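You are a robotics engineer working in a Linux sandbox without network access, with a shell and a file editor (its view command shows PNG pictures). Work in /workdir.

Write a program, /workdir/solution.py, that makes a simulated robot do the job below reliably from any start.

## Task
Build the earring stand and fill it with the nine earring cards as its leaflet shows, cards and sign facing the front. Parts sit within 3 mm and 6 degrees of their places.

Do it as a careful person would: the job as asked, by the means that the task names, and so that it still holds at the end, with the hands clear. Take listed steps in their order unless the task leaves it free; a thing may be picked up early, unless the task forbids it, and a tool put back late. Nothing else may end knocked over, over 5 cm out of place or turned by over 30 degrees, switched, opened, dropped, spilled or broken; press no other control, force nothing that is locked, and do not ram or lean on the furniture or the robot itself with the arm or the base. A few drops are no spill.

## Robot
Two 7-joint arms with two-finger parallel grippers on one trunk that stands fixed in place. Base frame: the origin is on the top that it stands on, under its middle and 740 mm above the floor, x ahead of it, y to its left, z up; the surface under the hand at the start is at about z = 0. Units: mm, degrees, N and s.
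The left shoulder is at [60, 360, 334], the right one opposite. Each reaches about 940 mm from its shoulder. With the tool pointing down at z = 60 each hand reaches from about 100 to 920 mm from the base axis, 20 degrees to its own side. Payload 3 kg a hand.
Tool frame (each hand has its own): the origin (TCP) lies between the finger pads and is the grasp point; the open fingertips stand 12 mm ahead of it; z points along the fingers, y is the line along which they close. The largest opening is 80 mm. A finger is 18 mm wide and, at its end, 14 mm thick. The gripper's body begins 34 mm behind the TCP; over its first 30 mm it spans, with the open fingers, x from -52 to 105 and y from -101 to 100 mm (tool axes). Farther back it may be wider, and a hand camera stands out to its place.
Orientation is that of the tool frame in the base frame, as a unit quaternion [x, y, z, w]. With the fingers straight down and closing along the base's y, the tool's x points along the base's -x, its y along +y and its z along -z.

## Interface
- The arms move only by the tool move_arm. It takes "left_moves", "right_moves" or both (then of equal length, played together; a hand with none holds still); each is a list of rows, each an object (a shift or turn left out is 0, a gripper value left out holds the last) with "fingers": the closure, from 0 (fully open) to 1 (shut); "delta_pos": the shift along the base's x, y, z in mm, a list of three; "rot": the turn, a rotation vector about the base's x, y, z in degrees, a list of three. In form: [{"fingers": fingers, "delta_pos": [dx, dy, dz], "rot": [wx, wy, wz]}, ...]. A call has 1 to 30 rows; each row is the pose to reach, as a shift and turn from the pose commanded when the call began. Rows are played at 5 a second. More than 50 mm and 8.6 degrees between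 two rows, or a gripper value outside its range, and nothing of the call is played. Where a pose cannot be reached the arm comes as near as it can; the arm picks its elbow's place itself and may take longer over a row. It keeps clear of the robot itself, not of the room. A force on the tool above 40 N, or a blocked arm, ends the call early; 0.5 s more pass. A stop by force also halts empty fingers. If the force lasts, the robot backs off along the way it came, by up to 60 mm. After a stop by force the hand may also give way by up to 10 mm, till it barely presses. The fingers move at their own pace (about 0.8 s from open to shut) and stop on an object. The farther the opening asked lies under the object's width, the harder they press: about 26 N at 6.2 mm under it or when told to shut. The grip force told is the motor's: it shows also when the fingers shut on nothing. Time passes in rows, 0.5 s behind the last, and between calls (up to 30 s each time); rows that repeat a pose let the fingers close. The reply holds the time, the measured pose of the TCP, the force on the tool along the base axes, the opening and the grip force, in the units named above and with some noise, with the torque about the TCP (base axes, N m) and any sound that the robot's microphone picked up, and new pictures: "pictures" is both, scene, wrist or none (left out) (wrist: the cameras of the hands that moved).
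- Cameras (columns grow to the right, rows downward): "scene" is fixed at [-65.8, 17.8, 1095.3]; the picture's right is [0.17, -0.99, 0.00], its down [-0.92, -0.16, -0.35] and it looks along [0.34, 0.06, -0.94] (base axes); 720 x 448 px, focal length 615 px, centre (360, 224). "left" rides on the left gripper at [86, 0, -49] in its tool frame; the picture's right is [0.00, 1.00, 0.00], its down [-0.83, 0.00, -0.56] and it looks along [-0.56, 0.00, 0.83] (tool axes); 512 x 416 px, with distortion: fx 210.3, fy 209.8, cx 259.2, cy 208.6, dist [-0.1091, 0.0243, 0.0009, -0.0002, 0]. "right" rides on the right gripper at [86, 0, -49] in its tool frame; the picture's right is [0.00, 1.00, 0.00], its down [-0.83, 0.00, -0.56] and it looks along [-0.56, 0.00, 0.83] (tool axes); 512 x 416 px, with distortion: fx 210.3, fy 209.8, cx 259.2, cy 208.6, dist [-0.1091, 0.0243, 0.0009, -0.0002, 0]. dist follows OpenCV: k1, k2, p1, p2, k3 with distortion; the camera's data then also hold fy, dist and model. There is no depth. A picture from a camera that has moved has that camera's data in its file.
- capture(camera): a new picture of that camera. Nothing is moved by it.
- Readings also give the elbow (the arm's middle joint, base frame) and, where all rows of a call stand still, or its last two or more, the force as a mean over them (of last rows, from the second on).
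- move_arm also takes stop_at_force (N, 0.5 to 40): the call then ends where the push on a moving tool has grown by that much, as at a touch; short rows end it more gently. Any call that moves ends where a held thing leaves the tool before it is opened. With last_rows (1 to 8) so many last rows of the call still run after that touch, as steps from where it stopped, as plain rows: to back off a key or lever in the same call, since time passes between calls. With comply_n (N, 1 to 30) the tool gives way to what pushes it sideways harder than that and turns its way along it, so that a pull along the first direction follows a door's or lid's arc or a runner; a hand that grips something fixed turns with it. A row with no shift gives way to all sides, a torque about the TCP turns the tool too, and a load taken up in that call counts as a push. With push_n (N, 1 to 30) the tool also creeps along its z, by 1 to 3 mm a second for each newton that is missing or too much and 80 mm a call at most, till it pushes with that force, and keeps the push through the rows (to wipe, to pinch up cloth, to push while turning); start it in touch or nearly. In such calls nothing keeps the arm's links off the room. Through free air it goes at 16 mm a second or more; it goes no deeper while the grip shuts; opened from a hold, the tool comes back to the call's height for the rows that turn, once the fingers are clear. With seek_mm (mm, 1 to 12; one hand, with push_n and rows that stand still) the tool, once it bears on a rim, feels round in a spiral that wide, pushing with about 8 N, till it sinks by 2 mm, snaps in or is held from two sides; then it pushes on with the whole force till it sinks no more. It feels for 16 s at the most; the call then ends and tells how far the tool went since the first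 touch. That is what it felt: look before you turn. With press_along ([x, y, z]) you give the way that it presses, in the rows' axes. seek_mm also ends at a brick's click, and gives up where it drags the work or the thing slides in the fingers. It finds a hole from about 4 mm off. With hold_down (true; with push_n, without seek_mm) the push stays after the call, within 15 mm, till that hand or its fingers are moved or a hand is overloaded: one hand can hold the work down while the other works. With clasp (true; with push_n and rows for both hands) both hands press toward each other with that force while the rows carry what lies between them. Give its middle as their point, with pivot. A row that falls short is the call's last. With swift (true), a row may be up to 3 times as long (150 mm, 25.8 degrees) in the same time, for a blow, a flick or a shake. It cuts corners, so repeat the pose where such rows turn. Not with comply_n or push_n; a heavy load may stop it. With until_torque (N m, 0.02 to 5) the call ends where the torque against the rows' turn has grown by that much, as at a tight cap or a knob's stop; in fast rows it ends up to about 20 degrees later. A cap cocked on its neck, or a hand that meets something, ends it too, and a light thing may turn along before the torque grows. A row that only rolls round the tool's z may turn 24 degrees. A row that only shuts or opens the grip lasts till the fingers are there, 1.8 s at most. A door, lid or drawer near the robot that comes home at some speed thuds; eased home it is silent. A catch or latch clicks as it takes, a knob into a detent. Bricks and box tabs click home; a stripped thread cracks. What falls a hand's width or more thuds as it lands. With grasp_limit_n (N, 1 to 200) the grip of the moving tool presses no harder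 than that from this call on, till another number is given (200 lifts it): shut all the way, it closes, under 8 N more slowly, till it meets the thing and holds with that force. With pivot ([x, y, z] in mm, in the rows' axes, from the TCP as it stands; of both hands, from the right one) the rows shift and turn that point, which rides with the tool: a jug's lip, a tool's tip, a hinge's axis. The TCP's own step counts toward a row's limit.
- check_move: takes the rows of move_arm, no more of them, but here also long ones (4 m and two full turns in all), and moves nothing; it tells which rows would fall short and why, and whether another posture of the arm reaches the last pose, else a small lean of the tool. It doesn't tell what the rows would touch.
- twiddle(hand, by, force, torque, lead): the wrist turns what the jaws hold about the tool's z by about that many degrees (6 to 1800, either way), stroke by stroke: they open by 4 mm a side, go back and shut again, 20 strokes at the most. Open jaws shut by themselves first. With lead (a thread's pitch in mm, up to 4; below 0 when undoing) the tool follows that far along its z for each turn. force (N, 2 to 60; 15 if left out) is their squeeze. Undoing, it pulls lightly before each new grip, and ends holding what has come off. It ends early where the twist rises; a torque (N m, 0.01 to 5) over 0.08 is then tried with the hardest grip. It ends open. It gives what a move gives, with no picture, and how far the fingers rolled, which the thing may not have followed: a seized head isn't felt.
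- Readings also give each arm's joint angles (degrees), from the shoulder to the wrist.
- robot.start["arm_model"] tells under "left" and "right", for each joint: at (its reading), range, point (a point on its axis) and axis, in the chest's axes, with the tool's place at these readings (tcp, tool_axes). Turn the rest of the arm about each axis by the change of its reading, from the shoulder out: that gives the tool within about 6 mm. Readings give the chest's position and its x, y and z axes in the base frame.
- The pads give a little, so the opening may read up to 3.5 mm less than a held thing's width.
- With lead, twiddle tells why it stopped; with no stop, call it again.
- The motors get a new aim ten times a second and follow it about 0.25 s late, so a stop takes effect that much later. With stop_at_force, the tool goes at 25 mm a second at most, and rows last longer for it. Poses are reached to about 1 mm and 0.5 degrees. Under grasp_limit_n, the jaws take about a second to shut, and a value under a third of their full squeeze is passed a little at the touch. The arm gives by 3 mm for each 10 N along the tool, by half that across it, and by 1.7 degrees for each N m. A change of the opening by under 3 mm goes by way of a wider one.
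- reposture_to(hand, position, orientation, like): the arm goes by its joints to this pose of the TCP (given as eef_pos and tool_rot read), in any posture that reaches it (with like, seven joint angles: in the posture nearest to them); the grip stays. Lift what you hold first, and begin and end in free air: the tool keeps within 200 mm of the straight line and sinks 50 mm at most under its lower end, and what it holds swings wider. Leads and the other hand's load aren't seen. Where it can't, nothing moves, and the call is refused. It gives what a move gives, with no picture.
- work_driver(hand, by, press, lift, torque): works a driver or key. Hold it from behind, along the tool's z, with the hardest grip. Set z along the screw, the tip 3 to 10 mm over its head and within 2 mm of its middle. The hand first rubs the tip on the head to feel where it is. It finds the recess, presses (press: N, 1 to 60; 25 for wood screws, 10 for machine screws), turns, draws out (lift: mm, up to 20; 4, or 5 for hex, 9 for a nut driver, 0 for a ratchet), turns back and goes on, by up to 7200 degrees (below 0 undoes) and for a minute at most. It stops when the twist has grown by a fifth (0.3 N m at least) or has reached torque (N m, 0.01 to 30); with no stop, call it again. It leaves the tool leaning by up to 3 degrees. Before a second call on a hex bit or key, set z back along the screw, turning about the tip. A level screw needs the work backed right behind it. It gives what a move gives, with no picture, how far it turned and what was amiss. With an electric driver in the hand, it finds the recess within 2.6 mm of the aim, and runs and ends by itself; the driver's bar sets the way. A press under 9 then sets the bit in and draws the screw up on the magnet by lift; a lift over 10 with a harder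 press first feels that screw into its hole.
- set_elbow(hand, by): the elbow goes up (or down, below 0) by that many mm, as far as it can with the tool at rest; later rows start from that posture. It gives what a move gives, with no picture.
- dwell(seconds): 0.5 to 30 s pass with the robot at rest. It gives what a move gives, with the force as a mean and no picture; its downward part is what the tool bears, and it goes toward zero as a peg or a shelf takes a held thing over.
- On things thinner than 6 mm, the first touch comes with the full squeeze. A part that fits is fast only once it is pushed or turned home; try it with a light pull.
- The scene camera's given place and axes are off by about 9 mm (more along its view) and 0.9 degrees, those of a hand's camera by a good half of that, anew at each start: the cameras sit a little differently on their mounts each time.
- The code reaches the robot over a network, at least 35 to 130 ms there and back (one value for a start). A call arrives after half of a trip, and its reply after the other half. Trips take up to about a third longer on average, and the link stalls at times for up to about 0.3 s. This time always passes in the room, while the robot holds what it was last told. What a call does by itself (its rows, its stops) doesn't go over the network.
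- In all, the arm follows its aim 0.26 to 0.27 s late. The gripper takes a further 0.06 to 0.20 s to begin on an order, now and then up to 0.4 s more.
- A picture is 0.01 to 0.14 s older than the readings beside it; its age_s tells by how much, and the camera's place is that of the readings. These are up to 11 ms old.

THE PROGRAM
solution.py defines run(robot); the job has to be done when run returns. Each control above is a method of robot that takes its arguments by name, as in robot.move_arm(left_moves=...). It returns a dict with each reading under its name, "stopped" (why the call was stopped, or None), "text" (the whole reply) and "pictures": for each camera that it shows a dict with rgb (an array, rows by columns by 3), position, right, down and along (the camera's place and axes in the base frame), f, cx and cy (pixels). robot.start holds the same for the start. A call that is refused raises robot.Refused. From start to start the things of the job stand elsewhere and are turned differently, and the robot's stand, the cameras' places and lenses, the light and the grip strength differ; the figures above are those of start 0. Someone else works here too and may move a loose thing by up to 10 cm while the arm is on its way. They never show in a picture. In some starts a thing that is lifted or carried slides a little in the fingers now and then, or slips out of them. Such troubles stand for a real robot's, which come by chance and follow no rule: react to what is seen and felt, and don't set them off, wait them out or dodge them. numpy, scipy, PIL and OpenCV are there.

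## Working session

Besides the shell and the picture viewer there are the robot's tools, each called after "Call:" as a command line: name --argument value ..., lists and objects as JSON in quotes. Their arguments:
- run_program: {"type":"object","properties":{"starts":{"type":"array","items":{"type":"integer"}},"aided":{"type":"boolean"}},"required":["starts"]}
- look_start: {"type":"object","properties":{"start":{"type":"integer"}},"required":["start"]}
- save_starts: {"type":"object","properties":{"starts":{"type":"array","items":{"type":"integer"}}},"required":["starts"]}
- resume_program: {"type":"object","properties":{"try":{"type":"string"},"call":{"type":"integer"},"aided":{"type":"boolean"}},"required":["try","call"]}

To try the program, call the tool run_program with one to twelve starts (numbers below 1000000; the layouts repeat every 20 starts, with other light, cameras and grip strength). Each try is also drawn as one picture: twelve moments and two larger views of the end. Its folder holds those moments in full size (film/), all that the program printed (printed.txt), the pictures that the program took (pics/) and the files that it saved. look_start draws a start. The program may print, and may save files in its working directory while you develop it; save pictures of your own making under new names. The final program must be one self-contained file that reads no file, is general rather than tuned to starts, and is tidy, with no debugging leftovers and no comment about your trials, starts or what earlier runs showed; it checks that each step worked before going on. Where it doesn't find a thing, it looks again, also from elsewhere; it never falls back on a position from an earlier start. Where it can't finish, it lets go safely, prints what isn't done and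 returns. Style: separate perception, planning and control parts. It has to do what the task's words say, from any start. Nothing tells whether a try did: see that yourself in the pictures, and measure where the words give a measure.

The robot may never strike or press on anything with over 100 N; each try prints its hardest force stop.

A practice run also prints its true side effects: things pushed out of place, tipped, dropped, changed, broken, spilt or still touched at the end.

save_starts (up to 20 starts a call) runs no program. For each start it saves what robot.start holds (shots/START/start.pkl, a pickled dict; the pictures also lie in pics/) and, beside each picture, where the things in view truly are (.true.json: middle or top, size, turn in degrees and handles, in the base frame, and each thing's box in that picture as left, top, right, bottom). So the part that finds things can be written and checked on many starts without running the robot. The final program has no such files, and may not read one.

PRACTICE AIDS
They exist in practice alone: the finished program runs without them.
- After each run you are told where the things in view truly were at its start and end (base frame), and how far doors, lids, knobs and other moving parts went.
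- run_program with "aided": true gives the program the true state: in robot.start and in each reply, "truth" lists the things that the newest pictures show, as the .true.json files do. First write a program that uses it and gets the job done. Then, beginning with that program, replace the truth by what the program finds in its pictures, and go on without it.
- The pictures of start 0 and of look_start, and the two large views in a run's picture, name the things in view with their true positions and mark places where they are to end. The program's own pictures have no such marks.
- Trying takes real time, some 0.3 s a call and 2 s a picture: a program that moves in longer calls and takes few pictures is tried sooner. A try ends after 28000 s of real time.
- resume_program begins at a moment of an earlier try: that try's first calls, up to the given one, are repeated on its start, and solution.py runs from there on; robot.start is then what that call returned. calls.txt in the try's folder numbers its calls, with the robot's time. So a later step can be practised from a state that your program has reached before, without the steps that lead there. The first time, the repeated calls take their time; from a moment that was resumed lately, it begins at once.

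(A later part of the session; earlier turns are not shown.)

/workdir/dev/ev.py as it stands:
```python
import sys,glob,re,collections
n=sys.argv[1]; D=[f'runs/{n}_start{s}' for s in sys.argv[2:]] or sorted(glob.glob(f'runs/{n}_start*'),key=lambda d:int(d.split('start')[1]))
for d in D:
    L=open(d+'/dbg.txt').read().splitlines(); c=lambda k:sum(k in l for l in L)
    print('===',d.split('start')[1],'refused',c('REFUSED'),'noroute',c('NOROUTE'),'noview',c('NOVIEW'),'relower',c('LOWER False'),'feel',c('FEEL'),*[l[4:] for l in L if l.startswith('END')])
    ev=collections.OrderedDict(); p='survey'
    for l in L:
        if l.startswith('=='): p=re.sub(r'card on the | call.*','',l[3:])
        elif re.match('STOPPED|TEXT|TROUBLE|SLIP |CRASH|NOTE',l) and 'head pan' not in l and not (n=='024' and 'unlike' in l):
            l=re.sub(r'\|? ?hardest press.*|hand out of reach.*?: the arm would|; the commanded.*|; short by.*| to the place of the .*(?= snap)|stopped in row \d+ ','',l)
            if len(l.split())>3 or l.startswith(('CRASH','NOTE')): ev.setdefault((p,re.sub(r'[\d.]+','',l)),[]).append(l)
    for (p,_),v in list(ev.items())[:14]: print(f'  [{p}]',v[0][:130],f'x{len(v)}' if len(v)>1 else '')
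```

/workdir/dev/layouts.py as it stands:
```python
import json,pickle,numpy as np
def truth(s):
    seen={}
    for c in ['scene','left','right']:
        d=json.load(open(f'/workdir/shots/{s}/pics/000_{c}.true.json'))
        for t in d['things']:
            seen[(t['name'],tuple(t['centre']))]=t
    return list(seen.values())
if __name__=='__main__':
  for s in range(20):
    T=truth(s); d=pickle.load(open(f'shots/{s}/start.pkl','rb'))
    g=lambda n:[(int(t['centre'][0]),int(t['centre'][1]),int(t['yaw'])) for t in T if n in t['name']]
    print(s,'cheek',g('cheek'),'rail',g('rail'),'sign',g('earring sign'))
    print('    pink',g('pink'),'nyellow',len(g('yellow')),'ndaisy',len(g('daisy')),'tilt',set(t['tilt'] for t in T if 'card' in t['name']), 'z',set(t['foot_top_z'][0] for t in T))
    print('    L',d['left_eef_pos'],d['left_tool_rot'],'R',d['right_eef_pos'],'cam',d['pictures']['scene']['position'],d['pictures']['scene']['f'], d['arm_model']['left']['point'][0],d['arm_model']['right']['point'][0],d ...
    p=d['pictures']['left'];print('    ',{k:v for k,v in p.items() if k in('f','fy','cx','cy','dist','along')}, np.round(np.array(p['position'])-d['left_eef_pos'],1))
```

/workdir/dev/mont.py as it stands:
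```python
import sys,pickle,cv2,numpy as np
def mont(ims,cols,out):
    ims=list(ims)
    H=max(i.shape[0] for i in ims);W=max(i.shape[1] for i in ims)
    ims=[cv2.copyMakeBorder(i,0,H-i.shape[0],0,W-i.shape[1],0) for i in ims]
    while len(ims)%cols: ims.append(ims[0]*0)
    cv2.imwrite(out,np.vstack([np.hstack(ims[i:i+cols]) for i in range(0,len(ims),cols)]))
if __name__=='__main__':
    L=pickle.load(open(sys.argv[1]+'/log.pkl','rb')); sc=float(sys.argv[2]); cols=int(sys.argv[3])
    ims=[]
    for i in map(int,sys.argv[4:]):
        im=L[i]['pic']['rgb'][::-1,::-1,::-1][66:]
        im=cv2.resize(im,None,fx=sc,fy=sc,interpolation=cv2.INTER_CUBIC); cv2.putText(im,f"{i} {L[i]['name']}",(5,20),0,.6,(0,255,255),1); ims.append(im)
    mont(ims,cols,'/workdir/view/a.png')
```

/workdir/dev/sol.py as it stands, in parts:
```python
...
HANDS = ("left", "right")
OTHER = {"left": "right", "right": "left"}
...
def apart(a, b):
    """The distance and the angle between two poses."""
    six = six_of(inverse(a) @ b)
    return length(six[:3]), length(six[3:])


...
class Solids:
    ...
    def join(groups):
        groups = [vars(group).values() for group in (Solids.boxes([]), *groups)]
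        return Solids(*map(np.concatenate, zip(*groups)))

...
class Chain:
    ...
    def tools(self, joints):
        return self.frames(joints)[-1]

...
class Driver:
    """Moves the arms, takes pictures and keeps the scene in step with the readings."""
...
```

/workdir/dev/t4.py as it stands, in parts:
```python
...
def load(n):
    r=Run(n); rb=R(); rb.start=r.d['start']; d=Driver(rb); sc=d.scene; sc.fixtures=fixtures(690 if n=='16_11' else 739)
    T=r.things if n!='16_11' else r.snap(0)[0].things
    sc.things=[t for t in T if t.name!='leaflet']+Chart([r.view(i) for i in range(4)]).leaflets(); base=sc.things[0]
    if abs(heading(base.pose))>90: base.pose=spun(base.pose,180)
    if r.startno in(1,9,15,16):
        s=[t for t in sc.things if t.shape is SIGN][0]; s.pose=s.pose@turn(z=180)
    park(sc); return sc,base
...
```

Call:
run_program --starts '[42,51,54,41,45,52,55,53,46,49]' --aided true

```text
start 42: the program ran to its end; ended at 1499 s after 831 calls; force stops 0; side effects: none; picture: runs/027_start42/film.png
truly, at the start (base frame, mm): stepped cheek middle [219.0, 249.0, 66.0], turned -86.0 degrees; sign post middle [319.0, 256.0, 112.0], turned -86.0 degrees; stepped cheek middle [222.0, 206.0, 66.0], turned -86.0 degrees; sign post middle [322.0, 212.0, 112.0], turned -86.0 degrees; slotted rail middle [370.0, 156.0, 10.0], turned 0.0 degrees; slotted rail middle [607.0, 181.0, 10.0], turned -20.0 degrees; slotted rail middle [317.0, 16.0, 10.0], turned -13.0 degrees; earring sign middle [381.0, 717.0, 18.0], turned -98.0 degrees; pink drop earring card middle [180.0, 690.0, 38.0], turned -76.0 degrees; daisy earring card middle [166.0, 747.0, 38.0], turned -76.0 degrees; pink drop earring card middle [223.0, 700.0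, 38.0], turned -76.0 degrees; daisy earring card middle [209.0, 758.0, 38.0], turned -76.0 degrees; yellow hoop earring card middle [194.0, 632.0, 38.0], turned -76.0 degrees; daisy earring card middle [253.0, 769.0, 38.0], turned -76.0 degrees; yellow hoop earring card middle [237.0, 643.0, 38.0], turned -76.0 degrees; pink drop earring card middle [267.0, 711.0, 38.0], turned -76.0 degrees
truly, at the end (base frame, mm): stepped cheek middle [322.0, 333.0, 66.0], turned -90.0 degrees; sign post middle [400.0, 370.0, 112.0], turned -60.0 degrees; stepped cheek middle [321.0, 527.0, 66.0], turned -90.0 degrees; sign post middle [400.0, 490.0, 112.0], turned -30.0 degrees; slotted rail middle [274.0, 430.0, 55.0], turned -90.0 degrees; slotted rail middle [322.0, 430.0, 89.0], turned 90.0 degrees; slotted rail middle [368.0, 430.0, 123.0], turned 90.0 degrees; earring sign middle [400.0, 431.0, 216.0], turned -90.0 degrees; pink drop earring card middle [269.0, 488.0, 87.0], turned -90.0 degrees; daisy earring card middle [317.0, 488.0, 121.0], turned -90.0 degrees; pink drop earring card middle [269.0, 371.0, 87.0], turned -90.0 degrees; daisy earring card middle [269.0, 430.0, 87.0], turned -90.0 degrees; yellow hoop earring card middle [317.0, 429.0, 121.0], turned -90.0 degrees; daisy earring card middle [317.0, 371.0, 121.0], turned -90.0 degrees; yellow hoop earring card middle [364.0, 372.0, 155.0], turned -90.0 degrees; pink drop earring card middle [364.0, 430.0, 155.0], turned -90.0 degrees
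bottom rail: the right arm finds no way
right card on the middle rail: the left arm finds no way
middle card on the bottom rail: the right arm finds no way
The stand is built and filled.

start 51: the program ran to its end; ended at 1569 s after 828 calls; force stops 0; side effects: none; picture: runs/027_start51/film.png
truly, at the start (base frame, mm): stepped cheek middle [188.0, -125.0, 66.0], turned -81.0 degrees; sign post middle [287.0, -109.0, 112.0], turned -81.0 degrees; stepped cheek middle [195.0, -168.0, 66.0], turned -81.0 degrees; sign post middle [294.0, -153.0, 112.0], turned -81.0 degrees; slotted rail middle [540.0, 16.0, 10.0], turned 65.0 degrees; slotted rail middle [494.0, -152.0, 10.0], turned 175.0 degrees; slotted rail middle [443.0, -222.0, 10.0], turned 1.0 degrees; earring sign middle [410.0, 325.0, 18.0], turned -90.0 degrees; pink drop earring card middle [248.0, 371.0, 38.0], turned -105.0 degrees; daisy earring card middle [264.0, 428.0, 38.0], turned -105.0 degrees; pink drop earring card middle [291.0, 360.0, 38.0], turned -105.0 degrees; daisy earring card middle [307.0, 416.0, 38.0], turned -105.0 degrees; yellow hoop earring card middle [232.0, 315.0, 38.0], turned -105.0 degrees; daisy earring card middle [350.0, 405.0, 38.0], turned -105.0 degrees; yellow hoop earring card middle [276.0, 303.0, 38.0], turned -105.0 degrees; pink drop earring card middle [335.0, 348.0, 38.0], turned -105.0 degrees
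truly, at the end (base frame, mm): stepped cheek middle [272.0, -17.0, 66.0], turned -90.0 degrees; sign post middle [350.0, 140.0, 112.0], turned -60.0 degrees; stepped cheek middle [272.0, 177.0, 66.0], turned -90.0 degrees; sign post middle [350.0, 20.0, 112.0], turned -120.0 degrees; slotted rail middle [271.0, 80.0, 89.0], turned 90.0 degrees; slotted rail middle [224.0, 80.0, 55.0], turned -90.0 degrees; slotted rail middle [318.0, 80.0, 123.0], turned 90.0 degrees; earring sign middle [350.0, 79.0, 216.0], turned -90.0 degrees; pink drop earring card middle [314.0, 80.0, 155.0], turned -90.0 degrees; daisy earring card middle [267.0, 21.0, 121.0], turned -90.0 degrees; pink drop earring card middle [220.0, 21.0, 87.0], turned -90.0 degrees; daisy earring card middle [267.0, 139.0, 121.0], turned -90.0 degrees; yellow hoop earring card middle [267.0, 80.0, 121.0], turned -90.0 degrees; daisy earring card middle [220.0, 80.0, 87.0], turned -90.0 degrees; yellow hoop earring card middle [314.0, 22.0, 155.0], turned -90.0 degrees; pink drop earring card middle [220.0, 139.0, 87.0], turned -90.0 degrees
left card on the bottom rail: the left arm finds no way aside
left card on the bottom rail: the left arm finds no way aside
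The stand is built and filled.

start 54: the program ran to its end; ended at 1435 s after 723 calls; force stops 0; side effects: none; picture: runs/027_start54/film.png
truly, at the start (base frame, mm): stepped cheek middle [203.0, 172.0, 66.0], turned -96.0 degrees; sign post middle [303.0, 162.0, 112.0], turned -96.0 degrees; stepped cheek middle [198.0, 129.0, 66.0], turned -96.0 degrees; sign post middle [298.0, 118.0, 112.0], turned -96.0 degrees; slotted rail middle [354.0, 71.0, 10.0], turned 0.0 degrees; slotted rail middle [336.0, -8.0, 10.0], turned -9.0 degrees; slotted rail middle [243.0, -116.0, 10.0], turned 1.0 degrees; earring sign middle [402.0, 629.0, 18.0], turned -96.0 degrees; pink drop earring card middle [230.0, 559.0, 38.0], turned -81.0 degrees; daisy earring card middle [221.0, 617.0, 38.0], turned -81.0 degrees; pink drop earring card middle [274.0, 566.0, 38.0], turned -81.0 degrees; daisy earring card middle [265.0, 624.0, 38.0], turned -81.0 degrees; yellow hoop earring card middle [239.0, 500.0, 38.0], turned -81.0 degrees; daisy earring card middle [310.0, 631.0, 38.0], turned -81.0 degrees; yellow hoop earring card middle [283.0, 507.0, 38.0], turned -81.0 degrees; pink drop earring card middle [319.0, 572.0, 38.0], turned -81.0 degrees
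truly, at the end (base frame, mm): stepped cheek middle [322.0, 233.0, 66.0], turned -90.0 degrees; sign post middle [400.0, 270.0, 112.0], turned -60.0 degrees; stepped cheek middle [321.0, 427.0, 66.0], turned -90.0 degrees; sign post middle [400.0, 390.0, 112.0], turned -60.0 degrees; slotted rail middle [321.0, 330.0, 89.0], turned 90.0 degrees; slotted rail middle [274.0, 330.0, 55.0], turned 90.0 degrees; slotted rail middle [368.0, 330.0, 123.0], turned -90.0 degrees; earring sign middle [400.0, 330.0, 216.0], turned -90.0 degrees; pink drop earring card middle [269.0, 388.0, 87.0], turned -90.0 degrees; daisy earring card middle [317.0, 388.0, 121.0], turned -90.0 degrees; pink drop earring card middle [364.0, 330.0, 155.0], turned -90.0 degrees; daisy earring card middle [270.0, 330.0, 87.0], turned -90.0 degrees; yellow hoop earring card middle [364.0, 389.0, 155.0], turned -90.0 degrees; daisy earring card middle [317.0, 271.0, 121.0], turned -90.0 degrees; yellow hoop earring card middle [317.0, 330.0, 121.0], turned -90.0 degrees; pink drop earring card middle [270.0, 271.0, 87.0], turned -90.0 degrees
The stand is built and filled.

start 41: the program ran to its end; ended at 1164 s after 628 calls; force stops 0; side effects: none; picture: runs/027_start41/film.png
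truly, at the start (base frame, mm): stepped cheek middle [324.0, -238.0, 66.0], turned -100.0 degrees; sign post middle [422.0, -255.0, 112.0], turned -100.0 degrees; stepped cheek middle [316.0, -281.0, 66.0], turned -100.0 degrees; sign post middle [415.0, -298.0, 112.0], turned -100.0 degrees; slotted rail middle [381.0, -353.0, 10.0], turned 2.0 degrees; slotted rail middle [375.0, -408.0, 10.0], turned -9.0 degrees; slotted rail middle [319.0, -500.0, 10.0], turned -6.0 degrees; earring sign middle [420.0, 164.0, 18.0], turned 113.0 degrees; pink drop earring card middle [220.0, 181.0, 38.0], turned -92.0 degrees; daisy earring card middle [222.0, 240.0, 38.0], turned -92.0 degrees; pink drop earring card middle [265.0, 179.0, 38.0], turned -92.0 degrees; daisy earring card middle [267.0, 238.0, 38.0], turned -92.0 degrees; yellow hoop earring card middle [218.0, 122.0, 38.0], turned -92.0 degrees; daisy earring card middle [312.0, 237.0, 38.0], turned -92.0 degrees; yellow hoop earring card middle [263.0, 120.0, 38.0], turned -92.0 degrees; pink drop earring card middle [310.0, 178.0, 38.0], turned -92.0 degrees
truly, at the end (base frame, mm): stepped cheek middle [322.0, -167.0, 66.0], turned -90.0 degrees; sign post middle [400.0, -10.0, 112.0], turned -120.0 degrees; stepped cheek middle [322.0, 27.0, 66.0], turned -90.0 degrees; sign post middle [400.0, -130.0, 112.0], turned -90.0 degrees; slotted rail middle [274.0, -70.0, 55.0], turned 90.0 degrees; slotted rail middle [321.0, -70.0, 89.0], turned 90.0 degrees; slotted rail middle [368.0, -70.0, 123.0], turned 90.0 degrees; earring sign middle [401.0, -70.0, 216.0], turned -90.0 degrees; pink drop earring card middle [270.0, -128.0, 87.0], turned -90.0 degrees; daisy earring card middle [317.0, -129.0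, 121.0], turned -90.0 degrees; pink drop earring card middle [270.0, -11.0, 87.0], turned -90.0 degrees; daisy earring card middle [270.0, -70.0, 87.0], turned -90.0 degrees; yellow hoop earring card middle [317.0, -70.0, 121.0], turned -90.0 degrees; daisy earring card middle [317.0, -11.0, 121.0], turned -90.0 degrees; yellow hoop earring card middle [364.0, -10.0, 155.0], turned -90.0 degrees; pink drop earring card middle [364.0, -70.0, 155.0], turned -90.0 degrees
The stand is built and filled.

start 45: the program ran to its end; ended at 1366 s after 764 calls; force stops 0; side effects: none; picture: runs/027_start45/film.png
truly, at the start (base frame, mm): stepped cheek middle [322.0, -245.0, 66.0], turned -92.0 degrees; sign post middle [422.0, -247.0, 112.0], turned -92.0 degrees; stepped cheek middle [321.0, -289.0, 66.0], turned -92.0 degrees; sign post middle [421.0, -291.0, 112.0], turned -92.0 degrees; slotted rail middle [382.0, -356.0, 10.0], turned -2.0 degrees; slotted rail middle [351.0, -403.0, 10.0], turned 1.0 degrees; slotted rail middle [393.0, -481.0, 10.0], turned 17.0 degrees; earring sign middle [407.0, 199.0, 18.0], turned -103.0 degrees; pink drop earring card middle [192.0, 205.0, 38.0], turned -87.0 degrees; daisy earring card middle [190.0, 264.0, 38.0], turned -87.0 degrees; pink drop earring card middle [237.0, 207.0, 38.0], turned -87.0 degrees; daisy earring card middle [235.0, 266.0, 38.0], turned -87.0 degrees; yellow hoop earring card middle [195.0, 146.0, 38.0], turned -87.0 degrees; daisy earring card middle [279.0, 268.0, 38.0], turned -87.0 degrees; yellow hoop earring card middle [240.0, 148.0, 38.0], turned -87.0 degrees; pink drop earring card middle [282.0, 209.0, 38.0], turned -87.0 degrees
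truly, at the end (base frame, mm): stepped cheek middle [322.0, -167.0, 66.0], turned -90.0 degrees; sign post middle [400.0, -130.0, 112.0], turned -90.0 degrees; stepped cheek middle [322.0, 27.0, 66.0], turned -90.0 degrees; sign post middle [400.0, -10.0, 112.0], turned -120.0 degrees; slotted rail middle [369.0, -69.0, 123.0], turned -90.0 degrees; slotted rail middle [322.0, -70.0, 89.0], turned 90.0 degrees; slotted rail middle [274.0, -70.0, 55.0], turned 90.0 degrees; earring sign middle [400.0, -70.0, 216.0], turned -90.0 degrees; pink drop earring card middle [364.0, -69.0, 155.0], turned -90.0 degrees; daisy earring card middle [317.0, -129.0, 121.0], turned -90.0 degrees; pink drop earring card middle [270.0, -10.0, 87.0], turned -90.0 degrees; daisy earring card middle [317.0, -12.0, 121.0], turned -90.0 degrees; yellow hoop earring card middle [317.0, -70.0, 121.0], turned -90.0 degrees; daisy earring card middle [270.0, -70.0, 87.0], turned -90.0 degrees; yellow hoop earring card middle [364.0, -128.0, 155.0], turned -90.0 degrees; pink drop earring card middle [270.0, -128.0, 87.0], turned -90.0 degrees
middle card on the bottom rail: the middle card on the bottom rail does not go in
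The stand is built and filled.

start 52: the program ran to its end; ended at 1424 s after 794 calls; force stops 0; side effects: none; picture: runs/027_start52/film.png
truly, at the start (base frame, mm): stepped cheek middle [218.0, 262.0, 66.0], turned -86.0 degrees; sign post middle [317.0, 268.0, 112.0], turned -86.0 degrees; stepped cheek middle [220.0, 218.0, 66.0], turned -86.0 degrees; sign post middle [320.0, 224.0, 112.0], turned -86.0 degrees; slotted rail middle [349.0, 148.0, 10.0], turned -9.0 degrees; slotted rail middle [304.0, -17.0, 10.0], turned -3.0 degrees; slotted rail middle [309.0, 68.0, 10.0], turned 7.0 degrees; earring sign middle [463.0, 634.0, 18.0], turned -92.0 degrees; pink drop earring card middle [205.0, 677.0, 38.0], turned -91.0 degrees; daisy earring card middle [206.0, 736.0, 38.0], turned -91.0 degrees; pink drop earring card middle [250.0, 677.0, 38.0], turned -91.0 degrees; daisy earring card middle [251.0, 736.0, 38.0], turned -91.0 degrees; yellow hoop earring card middle [205.0, 618.0, 38.0], turned -91.0 degrees; daisy earring card middle [296.0, 735.0, 38.0], turned -91.0 degrees; yellow hoop earring card middle [250.0, 618.0, 38.0], turned -91.0 degrees; pink drop earring card middle [295.0, 676.0, 38.0], turned -91.0 degrees
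truly, at the end (base frame, mm): stepped cheek middle [322.0, 333.0, 66.0], turned -90.0 degrees; sign post middle [317.0, 268.0, 112.0], turned -87.0 degrees; stepped cheek middle [322.0, 527.0, 66.0], turned -90.0 degrees; sign post middle [320.0, 224.0, 112.0], turned -86.0 degrees; slotted rail middle [323.0, 430.0, 89.0], turned 90.0 degrees; slotted rail middle [370.0, 430.0, 123.0], turned 90.0 degrees; slotted rail middle [275.0, 430.0, 55.0], turned -90.0 degrees; earring sign middle [463.0, 634.0, 18.0], turned -92.0 degrees; pink drop earring card middle [205.0, 677.0, 38.0], turned -90.0 degrees; daisy earring card middle [318.0, 489.0, 121.0], turned -90.0 degrees; pink drop earring card middle [250.0, 677.0, 38.0], turned -90.0 degrees; daisy earring card middle [243.0, -103.0, 3.0], turned -147.0 degrees; yellow hoop earring card middle [365.0, 372.0, 155.0], turned -90.0 degrees; daisy earring card middle [505.0, 119.0, 3.0], turned 0.0 degrees; yellow hoop earring card middle [318.0, 430.0, 121.0], turned -90.0 degrees; pink drop earring card middle [365.0, 431.0, 155.0], turned -90.0 degrees
middle rail: the right arm finds no way
middle rail: the right arm finds no way
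middle rail: the right arm finds no way
middle rail: the right arm finds no way
right card on the middle rail: the daisy card slipped out of the fingers
right card on the middle rail: the right arm finds no way
right card on the middle rail: the right arm finds no way
right card on the middle rail: the right arm finds no way
right card on the middle rail: the right arm finds no way
right card on the middle rail: the daisy card is not to be found
right card on the middle rail: the right arm finds no way
right card on the middle rail: the right arm finds no way
right card on the middle rail: the right arm finds no way
right card on the middle rail: the right arm finds no way
Stopping: the right card on the middle rail could not be set in
Not done: right card on the middle rail, left card on the bottom rail, middle card on the bottom rail, right card on the bottom rail, left post, right post, sign

start 55: the program ran to its end; ended at 1519 s after 787 calls; force stops 0; side effects: none; picture: runs/027_start55/film.png
truly, at the start (base frame, mm): stepped cheek middle [213.0, 137.0, 66.0], turned -102.0 degrees; sign post middle [310.0, 115.0, 112.0], turned -102.0 degrees; stepped cheek middle [203.0, 94.0, 66.0], turned -102.0 degrees; sign post middle [301.0, 72.0, 112.0], turned -102.0 degrees; slotted rail middle [351.0, 7.0, 10.0], turned 2.0 degrees; slotted rail middle [546.0, 127.0, 10.0], turned 101.0 degrees; slotted rail middle [384.0, -98.0, 10.0], turned 172.0 degrees; earring sign middle [425.0, 542.0, 18.0], turned 59.0 degrees; pink drop earring card middle [228.0, 598.0, 38.0], turned -82.0 degrees; daisy earring card middle [219.0, 657.0, 38.0], turned -82.0 degrees; pink drop earring card middle [272.0, 605.0, 38.0], turned -82.0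 degrees; daisy earring card middle [264.0, 663.0, 38.0], turned -82.0 degrees; yellow hoop earring card middle [236.0, 540.0, 38.0], turned -82.0 degrees; daisy earring card middle [308.0, 670.0, 38.0], turned -82.0 degrees; yellow hoop earring card middle [281.0, 547.0, 38.0], turned -82.0 degrees; pink drop earring card middle [317.0, 611.0, 38.0], turned -82.0 degrees
truly, at the end (base frame, mm): stepped cheek middle [322.0, 233.0, 66.0], turned -90.0 degrees; sign post middle [400.0, 270.0, 112.0], turned -60.0 degrees; stepped cheek middle [322.0, 427.0, 66.0], turned -90.0 degrees; sign post middle [400.0, 390.0, 112.0], turned -60.0 degrees; slotted rail middle [368.0, 330.0, 123.0], turned -90.0 degrees; slotted rail middle [321.0, 330.0, 89.0], turned -90.0 degrees; slotted rail middle [274.0, 331.0, 55.0], turned -90.0 degrees; earring sign middle [400.0, 330.0, 216.0], turned -90.0 degrees; pink drop earring card middle [270.0, 389.0, 87.0], turned -90.0 degrees; daisy earring card middle [317.0, 389.0, 121.0], turned -90.0 degrees; pink drop earring card middle [270.0, 272.0, 87.0], turned -90.0 degrees; daisy earring card middle [270.0, 330.0, 87.0], turned -90.0 degrees; yellow hoop earring card middle [317.0, 329.0, 121.0], turned -90.0 degrees; daisy earring card middle [317.0, 271.0, 121.0], turned -90.0 degrees; yellow hoop earring card middle [370.0, 388.0, 155.0], turned -90.0 degrees; pink drop earring card middle [364.0, 329.0, 155.0], turned -90.0 degrees
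The stand is built and filled.

start 53: the program ran to its end; ended at 1157 s after 610 calls; force stops 0; side effects: none; picture: runs/027_start53/film.png
truly, at the start (base frame, mm): stepped cheek middle [233.0, -232.0, 66.0], turned -96.0 degrees; sign post middle [332.0, -241.0, 112.0], turned -96.0 degrees; stepped cheek middle [228.0, -275.0, 66.0], turned -96.0 degrees; sign post middle [328.0, -285.0, 112.0], turned -96.0 degrees; slotted rail middle [492.0, -191.0, 10.0], turned 100.0 degrees; slotted rail middle [363.0, -352.0, 10.0], turned -11.0 degrees; slotted rail middle [360.0, -484.0, 10.0], turned 15.0 degrees; earring sign middle [460.0, 203.0, 18.0], turned -90.0 degrees; pink drop earring card middle [217.0, 163.0, 38.0], turned -70.0 degrees; daisy earring card middle [197.0, 218.0, 38.0], turned -70.0 degrees; pink drop earring card middle [260.0, 178.0, 38.0], turned -70.0 degrees; daisy earring card middle [239.0, 234.0, 38.0], turned -70.0 degrees; yellow hoop earring card middle [238.0, 107.0, 38.0], turned -70.0 degrees; daisy earring card middle [282.0, 249.0, 38.0], turned -70.0 degrees; yellow hoop earring card middle [280.0, 123.0, 38.0], turned -70.0 degrees; pink drop earring card middle [302.0, 194.0, 38.0], turned -70.0 degrees
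truly, at the end (base frame, mm): stepped cheek middle [322.0, -167.0, 66.0], turned -90.0 degrees; sign post middle [400.0, -130.0, 112.0], turned -90.0 degrees; stepped cheek middle [322.0, 27.0, 66.0], turned -90.0 degrees; sign post middle [400.0, -10.0, 112.0], turned -90.0 degrees; slotted rail middle [321.0, -70.0, 89.0], turned -90.0 degrees; slotted rail middle [369.0, -70.0, 123.0], turned 90.0 degrees; slotted rail middle [274.0, -69.0, 55.0], turned 90.0 degrees; earring sign middle [401.0, -70.0, 216.0], turned -90.0 degrees; pink drop earring card middle [270.0, -128.0, 87.0], turned -90.0 degrees; daisy earring card middle [317.0, -11.0, 121.0], turned -90.0 degrees; pink drop earring card middle [364.0, -69.0, 155.0], turned -90.0 degrees; daisy earring card middle [317.0, -129.0, 121.0], turned -90.0 degrees; yellow hoop earring card middle [370.0, -11.0, 155.0], turned -90.0 degrees; daisy earring card middle [270.0, -70.0, 87.0], turned -90.0 degrees; yellow hoop earring card middle [364.0, -128.0, 155.0], turned -90.0 degrees; pink drop earring card middle [270.0, -10.0, 87.0], turned -90.0 degrees
The stand is built and filled.

start 46: the program ran to its end; ended at 1696 s after 866 calls; force stops 0; side effects: none; picture: runs/027_start46/film.png
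truly, at the start (base frame, mm): stepped cheek middle [299.0, -186.0, 66.0], turned -59.0 degrees; sign post middle [385.0, -135.0, 112.0], turned -59.0 degrees; stepped cheek middle [322.0, -224.0, 66.0], turned -59.0 degrees; sign post middle [407.0, -172.0, 112.0], turned -59.0 degrees; slotted rail middle [338.0, -410.0, 10.0], turned 179.0 degrees; slotted rail middle [494.0, -202.0, 10.0], turned 103.0 degrees; slotted rail middle [267.0, -341.0, 10.0], turned -9.0 degrees; earring sign middle [456.0, 217.0, 18.0], turned -91.0 degrees; pink drop earring card middle [298.0, 301.0, 38.0], turned -86.0 degrees; daisy earring card middle [294.0, 360.0, 38.0], turned -86.0 degrees; pink drop earring card middle [343.0, 304.0, 38.0], turned -86.0 degrees; daisy earring card middle [339.0, 363.0, 38.0], turned -86.0 degrees; yellow hoop earring card middle [302.0, 242.0, 38.0], turned -86.0 degrees; daisy earring card middle [384.0, 366.0, 38.0], turned -86.0 degrees; yellow hoop earring card middle [347.0, 245.0, 38.0], turned -86.0 degrees; pink drop earring card middle [388.0, 307.0, 38.0], turned -86.0 degrees
truly, at the end (base frame, mm): stepped cheek middle [325.0, -72.0, 66.0], turned -88.0 degrees; sign post middle [398.0, 87.0, 112.0], turned -58.0 degrees; stepped cheek middle [319.0, 122.0, 66.0], turned -88.0 degrees; sign post middle [403.0, -33.0, 112.0], turned -88.0 degrees; slotted rail middle [369.0, 26.0, 123.0], turned -88.0 degrees; slotted rail middle [322.0, 24.0, 89.0], turned 92.0 degrees; slotted rail middle [275.0, 23.0, 55.0], turned -88.0 degrees; earring sign middle [400.0, 27.0, 216.0], turned -88.0 degrees; pink drop earring card middle [272.0, -36.0, 87.0], turned -88.0 degrees; daisy earring card middle [319.0, -35.0, 121.0],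 turned -88.0 degrees; pink drop earring card middle [268.0, 82.0, 87.0], turned -88.0 degrees; daisy earring card middle [315.0, 84.0, 121.0], turned -88.0 degrees; yellow hoop earring card middle [369.0, 85.0, 155.0], turned -88.0 degrees; daisy earring card middle [270.0, 23.0, 87.0], turned -88.0 degrees; yellow hoop earring card middle [317.0, 24.0, 121.0], turned -88.0 degrees; pink drop earring card middle [364.0, 26.0, 155.0], turned -88.0 degrees
bottom rail: the rail slipped out of the fingers
bottom rail: the rail slipped out of the fingers
bottom rail: the rail slipped out of the fingers
middle card on the middle rail: the left arm finds no way aside
The stand is built and filled.

start 49: the program ran to its end; ended at 1309 s after 714 calls; force stops 0; side effects: none; picture: runs/027_start49/film.png
truly, at the start (base frame, mm): stepped cheek middle [301.0, -247.0, 66.0], turned -91.0 degrees; sign post middle [401.0, -248.0, 112.0], turned -91.0 degrees; stepped cheek middle [300.0, -291.0, 66.0], turned -91.0 degrees; sign post middle [400.0, -292.0, 112.0], turned -91.0 degrees; slotted rail middle [295.0, -345.0, 10.0], turned -6.0 degrees; slotted rail middle [355.0, -396.0, 10.0], turned 0.0 degrees; slotted rail middle [326.0, -478.0, 10.0], turned -23.0 degrees; earring sign middle [433.0, 207.0, 18.0], turned 115.0 degrees; pink drop earring card middle [196.0, 205.0, 38.0], turned -97.0 degrees; daisy earring card middle [203.0, 263.0, 38.0], turned -97.0 degrees; pink drop earring card middle [240.0, 199.0, 38.0], turned -97.0 degrees; daisy earring card middle [247.0, 258.0, 38.0], turned -97.0 degrees; yellow hoop earring card middle [189.0, 146.0, 38.0], turned -97.0 degrees; daisy earring card middle [292.0, 253.0,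 38.0], turned -97.0 degrees; yellow hoop earring card middle [234.0, 141.0, 38.0], turned -97.0 degrees; pink drop earring card middle [285.0, 194.0, 38.0], turned -97.0 degrees
truly, at the end (base frame, mm): stepped cheek middle [322.0, 27.0, 66.0], turned -90.0 degrees; sign post middle [400.0, -10.0, 112.0], turned -120.0 degrees; stepped cheek middle [322.0, -167.0, 66.0], turned -90.0 degrees; sign post middle [400.0, -130.0, 112.0], turned -90.0 degrees; slotted rail middle [322.0, -70.0, 89.0], turned 90.0 degrees; slotted rail middle [368.0, -70.0, 123.0], turned 90.0 degrees; slotted rail middle [275.0, -70.0, 55.0], turned 90.0 degrees; earring sign middle [399.0, -71.0, 216.0], turned -90.0 degrees; pink drop earring card middle [364.0, -70.0, 155.0], turned -90.0 degrees; daisy earring card middle [317.0, -129.0, 121.0], turned -90.0 degrees; pink drop earring card middle [270.0, -129.0, 87.0], turned -90.0 degrees; daisy earring card middle [317.0, -12.0, 121.0], turned -90.0 degrees; yellow hoop earring card middle [317.0, -70.0, 121.0], turned -90.0 degrees; daisy earring card middle [270.0, -71.0, 87.0], turned -90.0 degrees; yellow hoop earring card middle [364.0, -11.0, 155.0], turned -90.0 degrees; pink drop earring card middle [270.0, -11.0, 87.0], turned -90.0 degrees
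top rail: the right arm finds no way
top rail: the right arm finds no way
top rail: the right arm finds no way
top rail: the right arm finds no way
The stand is built and filled.
```

```bash
cd /workdir; cp -r dev/src dev/src_027; dev/py dev/ev.py 027 | grep -v "NOTE unlike" | cut -c1-190
```

```text
=== 41 refused 3 noroute 1 noview 1 relower 0 feel 0 cpu 127 s, 105 views, 628 calls, t 1164
  [survey] NOTE flipped sign [16, 17] [0.04 -0.23 -0. 0.27] 
=== 42 refused 17 noroute 0 noview 2 relower 1 feel 5 cpu 165 s, 134 views, 831 calls, t 1499
  [left cheek] NOTE not seated [0.54 -0.1 2.09 -0.47 2.58 0.34] 
  [left cheek] NOTE find_fallen cheek [324.69 527.29 68.02] call 135 t 240 snap 4 
  [left cheek] NOTE found cheek [324.4 527.4 69.2] x [1. 0. -0.06] z [0.06 0.01 1. ] call 165 t 288 snap 5 
  [left cheek] NOTE not seated [-0.83 0.14 3.3 -0.4 3.57 -0.01] 
  [bottom rail] TROUBLE in deliver the right arm finds no way snap 15 
  [right middle rail] TROUBLE in deliver the left arm finds no way snap 39 
  [middle bottom rail] TROUBLE in deliver the right arm finds no way snap 49 
=== 45 refused 0 noroute 1 noview 1 relower 8 feel 12 cpu 155 s, 121 views, 764 calls, t 1366
  [middle bottom rail] TROUBLE in deliver the middle card on the bottom rail does not go in snap 39 
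=== 46 refused 5 noroute 3 noview 0 relower 0 feel 1 cpu 197 s, 139 views, 866 calls, t 1696
  [bottom rail] STOPPED 138 move_arm (left hand): the held thing left the tool x2
  [bottom rail] TROUBLE in fetch the rail slipped out of the fingers snap 8 x2
  [bottom rail] NOTE find_fallen rail [268.74 -342.25 10.14] call 138 t 275 snap 9 x3
  [bottom rail] NOTE found rail [242.2 -349. 9.7] x [0.26 0.97 -0. ] z [0. 0. 1.] call 190 t 363 snap 10 x2
  [bottom rail] NOTE not seated [-32.38 -378.59 -44.76 -0.02 0.03 75.12] x3
  [bottom rail] STOPPED 263 reposture_to stopped (left hand): the held thing left the tool 
  [bottom rail] TROUBLE in deliver the rail slipped out of the fingers snap 17 
  [bottom rail] NOTE found rail [248.3 -347.2 9.5] x [-0.4 -0.92 0. ] z [0. 0. 1.] call 301 t 581 snap 19 
  [bottom rail] NOTE examine left call 325 t 637 snap 23 
  [middle middle rail] TROUBLE in fetch the left arm finds no way aside snap 48 
=== 49 refused 24 noroute 0 noview 1 relower 2 feel 2 cpu 160 s, 117 views, 714 calls, t 1309
  [survey] NOTE flipped sign [16] [-0.02 -0.11 -0.09 0. ] 
  [top rail] TROUBLE in deliver the right arm finds no way snap 15 x4
  [top rail] NOTE set_down right call 228 t 407 snap 22 
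  [top rail] NOTE find_fallen rail [358.98 -449.74 15.66] call 241 t 434 snap 23 
  [top rail] NOTE found rail [359. -449.8 9.7] x [0. -1. 0.02] z [0. 0.02 1. ] call 270 t 484 snap 24 
  [top rail] NOTE not seated [-10.21 -379.51 -112.83 -0.83 -0.64 -89.84] 
=== 51 refused 15 noroute 8 noview 4 relower 4 feel 7 cpu 268 s, 127 views, 828 calls, t 1569
  [bottom rail] TEXT 147 move_arm left  meet the robot's body 
  [middle middle rail] NOTE find_fallen hoop card [269.79 80.64 120.9 ] call 358 t 708 snap 34 
  [middle middle rail] NOTE found hoop card [268.8 79.9 121.1] x [0.99 -0.01 0.11] z [-0.11 0. 0.99] call 390 t 764 snap 35 
  [right middle rail] NOTE examine right call 414 t 815 snap 40 
  [left bottom rail] TROUBLE in fetch the left arm finds no way aside snap 57 x2
  [sign] NOTE examine right call 784 t 1482 snap 71 
=== 52 refused 51 noroute 0 noview 3 relower 0 feel 0 cpu 139 s, 128 views, 794 calls, t 1424
  [middle rail] TROUBLE in deliver the right arm finds no way snap 14 x4
  [middle rail] NOTE set_down right call 247 t 444 snap 21 
  [middle rail] NOTE find_fallen rail [492.04 150.12 14.73] call 252 t 460 snap 22 
  [middle rail] NOTE found rail [492.3 149.7 9.4] x [0. 1. -0.] z [-0. 0. 1.] call 281 t 502 snap 23 
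  [middle rail] NOTE not seated [171.07 -280.01 -79.14 -0.08 -0.03 89.88] 
  [right middle rail] TEXT 514 reposture_to heard: thud 
  [right middle rail] TROUBLE in examine the daisy card slipped out of the fingers snap 50 
  [right middle rail] NOTE find_fallen daisy card [586.94 167.87 27.64] call 514 t 944 snap 51 
  [right middle rail] STOPPED 515 reposture_to stopped (left hand): the held thing left the tool 
  [right middle rail] NOTE flipped daisy card [84, 85, 86, 87] [-1.66 -1.69 0. 0. ] 
  [right middle rail] NOTE found daisy card [642.7 154.5 4.8] x [0. 0.01 1. ] z [0.95 -0.3 0. ] call 547 t 997 snap 52 
  [right middle rail] NOTE not seated [288.48 -206.67 -83.24 117.62 -17.76 117.68] 
  [right middle rail] TROUBLE in deliver the right arm finds no way snap 56 x8
=== 53 refused 3 noroute 0 noview 1 relower 0 feel 0 cpu 133 s, 104 views, 610 calls, t 1157
=== 54 refused 1 noroute 10 noview 4 relower 0 feel 0 cpu 240 s, 118 views, 723 calls, t 1435
=== 55 refused 12 noroute 8 noview 4 relower 2 feel 4 cpu 259 s, 121 views, 787 calls, t 1519
  [survey] NOTE flipped sign [16] [-0.03 -0.09 -0.06 0. ] 
```

```bash
cd /workdir && grep -h REFUSED runs/027_*/dbg.txt | cut -d' ' -f4- | sed 's/\(left\|right\) \[.*//' | sort | uniq -c | cut -c1-260; for s in 52 49 42; do echo == $s; grep -h "REFUSED" runs/027_start$s/dbg.txt | sed 's/reposture_to.*\(left\|right\) \[/\1 [/' | awk 'NR%3==1' | head -14 | cut -c1-160; done; cat dev/t13.py
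```

```text
    131 it found no way there; nothing moved 
== 52
REFUSED 134 right [30.6, 5.3, 33.9, 88.6, 30.1, 14.6, 38.0] [19.1, -20.9, 32.2, 72.6, 92.9, -20.0, -16.1]
REFUSED 224 right [63.6, 42.0, 4.1, 72.2, 21.3, 8.8, -51.8] [60.1, 60.5, 23.7, 55.8, -15.1, 58.2, -189.9]
REFUSED 230 right [56.9, 39.6, -15.1, 57.9, 16.0, 29.2, -30.4] [60.5, 56.7, 23.2, 55.5, -24.7, 58.8, -195.2]
REFUSED 235 right [50.0, 47.6, -2.5, 31.1, 18.0, 44.6, -43.6] [59.5, 60.0, 21.3, 53.7, -17.7, 61.5, -193.0]
REFUSED 238 right [50.0, 47.6, -2.5, 31.1, 18.0, 44.6, -43.6] [62.0, 53.8, 17.1, 52.8, -20.6, 52.6, -171.3]
REFUSED 242 right [51.6, 40.4, 4.7, 29.8, 22.2, 44.0, -39.4] [59.5, 60.0, 21.3, 53.7, -17.7, 61.5, -193.0]
REFUSED 247 right [43.7, 66.0, 58.7, 31.8, -52.7, 17.8, -105.7] [59.1, 57.3, 23.6, 50.0, -18.4, 68.1, -193.0]
REFUSED 582 right [73.0, -35.2, -23.7, 110.8, 13.0, 42.6, 22.5] [45.3, 47.8, 34.4, 72.4, -22.0, 60.3, -191.0]
REFUSED 587 right [80.9, 1.1, -53.5, 40.9, 38.2, 83.5, 25.6] [47.8, 43.9, 31.8, 68.2, -17.5, 66.6, -193.0]
REFUSED 590 right [80.9, 1.1, -53.5, 40.9, 38.2, 83.5, 25.6] [47.8, 43.9, 31.8, 68.2, -17.5, 66.6, -193.0]
REFUSED 593 right [80.9, 1.1, -53.5, 40.9, 38.2, 83.5, 25.6] [53.2, 40.9, 19.8, 66.2, -10.3, 65.8, -149.3]
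REFUSED 596 right [80.9, 1.1, -53.5, 40.9, 38.2, 83.5, 25.6] [54.7, 32.3, 10.8, 42.7, -14.5, 52.8, -65.2]
REFUSED 769 right [77.0, -29.0, -29.4, 153.4, 36.7, 2.6, 85.9] [47.7, 21.3, 20.6, 79.6, -10.4, 21.5, -192.5]
REFUSED 774 right [42.3, -36.4, 12.1, 133.0, 30.5, 16.4, 113.9] [45.3, 47.8, 34.4, 72.4, -22.0, 60.3, -191.0]
== 49
REFUSED 213 right [-70.2, 15.4, 41.4, 162.5, -102.0, 6.1, -108.7] [26.6, -54.3, -43.6, 172.8, -44.1, 52.1, -157.0]
REFUSED 216 right [-70.2, 15.4, 41.4, 162.5, -102.0, 6.1, -108.7] [26.6, -54.3, -43.6, 172.8, -44.1, 52.1, -157.0]
REFUSED 219 right [-70.2, 15.4, 41.4, 162.5, -102.0, 6.1, -108.7] [26.6, -54.3, -43.6, 172.8, -44.1, 52.1, -157.0]
REFUSED 222 right [-70.2, 15.4, 41.4, 162.5, -102.0, 6.1, -108.7] [26.6, -54.3, -43.6, 172.8, -44.1, 52.1, -157.0]
REFUSED 225 right [-70.2, 15.4, 41.4, 162.5, -102.0, 6.1, -108.7] [26.6, -54.3, -43.6, 172.8, -44.1, 52.1, -157.0]
REFUSED 228 right [-70.2, 15.4, 41.4, 162.5, -102.0, 6.1, -108.7] [26.6, -54.3, -43.6, 172.8, -44.1, 52.1, -157.0]
REFUSED 231 right [-70.2, 15.4, 41.4, 162.5, -102.0, 6.1, -108.7] [26.6, -54.3, -43.6, 172.8, -44.1, 52.1, -157.0]
REFUSED 234 right [-70.2, 15.4, 41.4, 162.5, -102.0, 6.1, -108.7] [26.6, -54.3, -43.6, 172.8, -44.1, 52.1, -157.0]
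== 42
REFUSED 261 right [29.1, 34.2, 25.5, 104.8, -30.2, 36.4, 40.6] [45.2, 21.1, 30.6, 37.6, -31.3, 86.4, -195.2]
REFUSED 265 right [20.9, 23.4, 29.4, 113.3, -25.8, 41.9, 39.7] [46.5, 54.2, 49.4, 46.0, -40.0, 36.8, -179.1]
REFUSED 487 left [19.0, 56.1, -77.3, 133.1, 47.1, 61.0, 100.5] [12.5, -36.1, -61.9, 150.3, -13.8, 38.1, -122.9]
REFUSED 491 left [3.9, 24.3, -76.2, 106.0, 59.9, -24.3, 97.3] [4.0, -2.0, -41.0, 129.7, 28.6, 29.3, -40.8]
REFUSED 592 right [40.6, 82.8, 82.2, 35.2, -114.0, 30.9, -68.0] [40.2, 60.4, 61.4, 68.7, -60.9, 63.0, 9.0]
REFUSED 597 right [44.1, 81.1, 84.3, 29.6, -109.6, 33.0, -74.4] [36.8, 92.3, 106.2, 68.0, -108.6, 89.9, 11.0]
from dlib import *
tot=0
for d in sorted(sum((glob.glob(f'runs/{n}_*/dbg.pkl') for n in sys.argv[1:]),[])):
    D=pickle.load(open(d,'rb'))
    class R: start=D['start']
    A=Driver(R).scene.arms
    for c in D.get('calls',[]):
        if c['k']!='reposture_to': continue
        tot+=1; h=c['kw']['hand']; ch=A[h].chain; like=np.array(c['kw']['like']); b=np.array(c['before'][h])
        P=ch.tools(np.linspace(b,like,17))[:,:3,3]; bow=length(P-np.linspace(P[0],P[-1],17)).max(); sink=min(P[0,2],P[-1,2])-P[:,2].min()
        J=np.linspace(b,like,30); own=link_room(ch,J,hand_solids(80),Solids.boxes([(-80, 55, -55, 55, 0, 1200)])).min()
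        f=lambda v:' '.join('%d'%x for x in v)
        if 'after' not in c: print(d[5:-8],c['n'],'REFUSED',f(b),'>',f(like),'bow %d sink %d own %d'%(bow,sink,own))
        elif not c['stopped']:
            dev=np.abs(np.diff(ch.balls(np.array([like,c['after'][h]])),axis=0)).max()
            if dev>22: print(d[5:-8],c['n'],'dev %d'%dev,f(b),'>',f(like),'=',f(c['after'][h]),'bow %d sink %d own %d'%(bow,sink,own),f(P[-1]))
print(tot)
```

```bash
cd /workdir && cat > dev/t14.py <<'E'
from dlib import *
rows=[]
for d in sorted(sum((glob.glob(f'runs/{n}_*/dbg.pkl') for n in sys.argv[1:]),[])):
    D=pickle.load(open(d,'rb'))
    class R: start=D['start']
    A=Driver(R).scene.arms; width={h:80 for h in HANDS}
    for c in D.get('calls',[]):
        for h in HANDS:
            for row in c['kw'].get(h+'_moves',[]):
                if 'fingers' in row: width[h]=80*(1-row['fingers'])
        if c['k']!='reposture_to': continue
        h=c['kw']['hand']
        rows.append(dict(run=d[5:-8],n=c['n'],h=h,like=np.array(c['kw']['like']),b=np.array(c['before'][h]),o=np.array(c['before'][OTHER[h]]),a=np.array(c['after'][h]) if 'after' in c else None,stopped=c.get('stopped'),loaded=width[h]<.5,t=c.get('t')))
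pickle.dump((rows,D['start']),open('/workdir/dev/repost.pkl','wb'))
print(D['start']['arm_model']['right']['range'],D['start']['arm_model']['left']['range'])
ref=np.array([r['a'] is None for r in rows]); L=np.array([r['like'] for r in rows]); B=np.array([r['b'] for r in rows]); ld=np.array([r['loaded'] for r in rows])
print(len(rows),ref.sum(),'loaded',ref[ld].mean(),ref[~ld].mean())
def tab(name,x,bins):
    i=np.digitize(x,bins); print(name,' '.join('%s:%d/%d'%('<%d'%bins[k] if k<len(bins) else '>',ref[i==k].sum(),(i==k).sum()) for k in range(len(bins)+1) if (i==k).any()))
for j in range(7): tab('goal q%d'%(j+1),L[:,j],np.arange(-200,200,20))
for j in range(7): tab('dq%d'%(j+1),np.abs(L-B)[:,j],np.arange(20,300,20))
rot=np.array([apart(*A[r['h']].chain.tools([r['b'],r['like']]))[1] for r in rows]); tab('rot',rot,np.arange(20,180,20))
E
dev/py dev/t14.py 024 025 026 027
```

```text
[[-164.0, 164.0], [-99.0, 99.0], [-164.0, 164.0], [6.0, 174.0], [-164.0, 164.0], [-33.0, 179.0], [-209.0, 119.0]] [[-164.0, 164.0], [-99.0, 99.0], [-164.0, 164.0], [6.0, 174.0], [-164.0, 164.0], [-33.0, 179.0], [-209.0, 119.0]]
4757 166 loaded 0.11846001974333663 0.012286324786324786
goal q1 <-100:0/21 <-80:5/55 <-60:3/129 <-40:3/168 <-20:2/292 <0:9/308 <20:22/1207 <40:52/820 <60:51/1035 <80:12/520 <100:4/138 <120:3/64
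goal q2 <-60:11/91 <-40:43/934 <-20:8/756 <0:11/1115 <20:15/779 <40:17/503 <60:44/389 <80:14/150 <100:3/40
goal q3 <-120:2/2 <-100:0/2 <-80:1/24 <-60:9/37 <-40:31/101 <-20:6/248 <0:11/1081 <20:28/2047 <40:48/555 <60:7/284 <80:12/203 <100:8/109 <120:3/45 <140:0/19
goal q4 <20:0/4 <40:6/25 <60:46/102 <80:34/269 <100:6/1081 <120:10/783 <140:14/838 <160:18/896 <180:32/759
goal q5 <-120:2/11 <-100:4/54 <-80:4/45 <-60:12/141 <-40:36/252 <-20:26/569 <0:50/1295 <20:11/1430 <40:8/375 <60:4/280 <80:4/122 <100:2/69 <120:2/99 <140:1/15
goal q6 <-20:1/4 <0:4/196 <20:6/368 <40:13/704 <60:54/1089 <80:52/847 <100:18/533 <120:8/886 <140:4/86 <160:1/19 <180:5/25
goal q7 <-200:2/18 <-180:35/162 <-160:7/75 <-140:28/97 <-120:4/112 <-100:8/155 <-80:8/192 <-60:12/302 <-40:13/451 <-20:14/1179 <0:6/471 <20:14/489 <40:2/350 <60:6/254 <80:1/207 <100:0/176 <120:6/67
dq1 <20:66/2650 <40:57/1421 <60:14/463 <80:2/131 <100:26/60 <120:1/20 <140:0/9 <160:0/3
dq2 <20:49/2379 <40:59/1512 <60:19/718 <80:31/129 <100:8/18 <120:0/1
dq3 <20:52/3477 <40:38/911 <60:25/253 <80:13/66 <100:31/42 <120:5/6 <140:2/2
dq4 <20:95/2852 <40:42/1172 <60:6/361 <80:18/339 <100:4/28 <120:1/5
dq5 <20:33/3124 <40:34/759 <60:71/468 <80:20/260 <100:6/99 <120:2/32 <140:0/14 <160:0/1
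dq6 <20:65/2135 <40:30/1431 <60:51/812 <80:8/265 <100:5/80 <120:5/26 <140:2/7 <160:0/1
dq7 <20:14/2165 <40:10/823 <60:37/702 <80:12/383 <100:21/225 <120:5/155 <140:7/103 <160:13/73 <180:15/42 <200:4/17 <220:17/32 <240:3/21 <260:1/5 <280:2/2 >:5/9
rot <20:26/1616 <40:3/811 <60:21/769 <80:10/508 <100:16/364 <120:18/210 <140:29/202 <160:15/113 >:28/164
```

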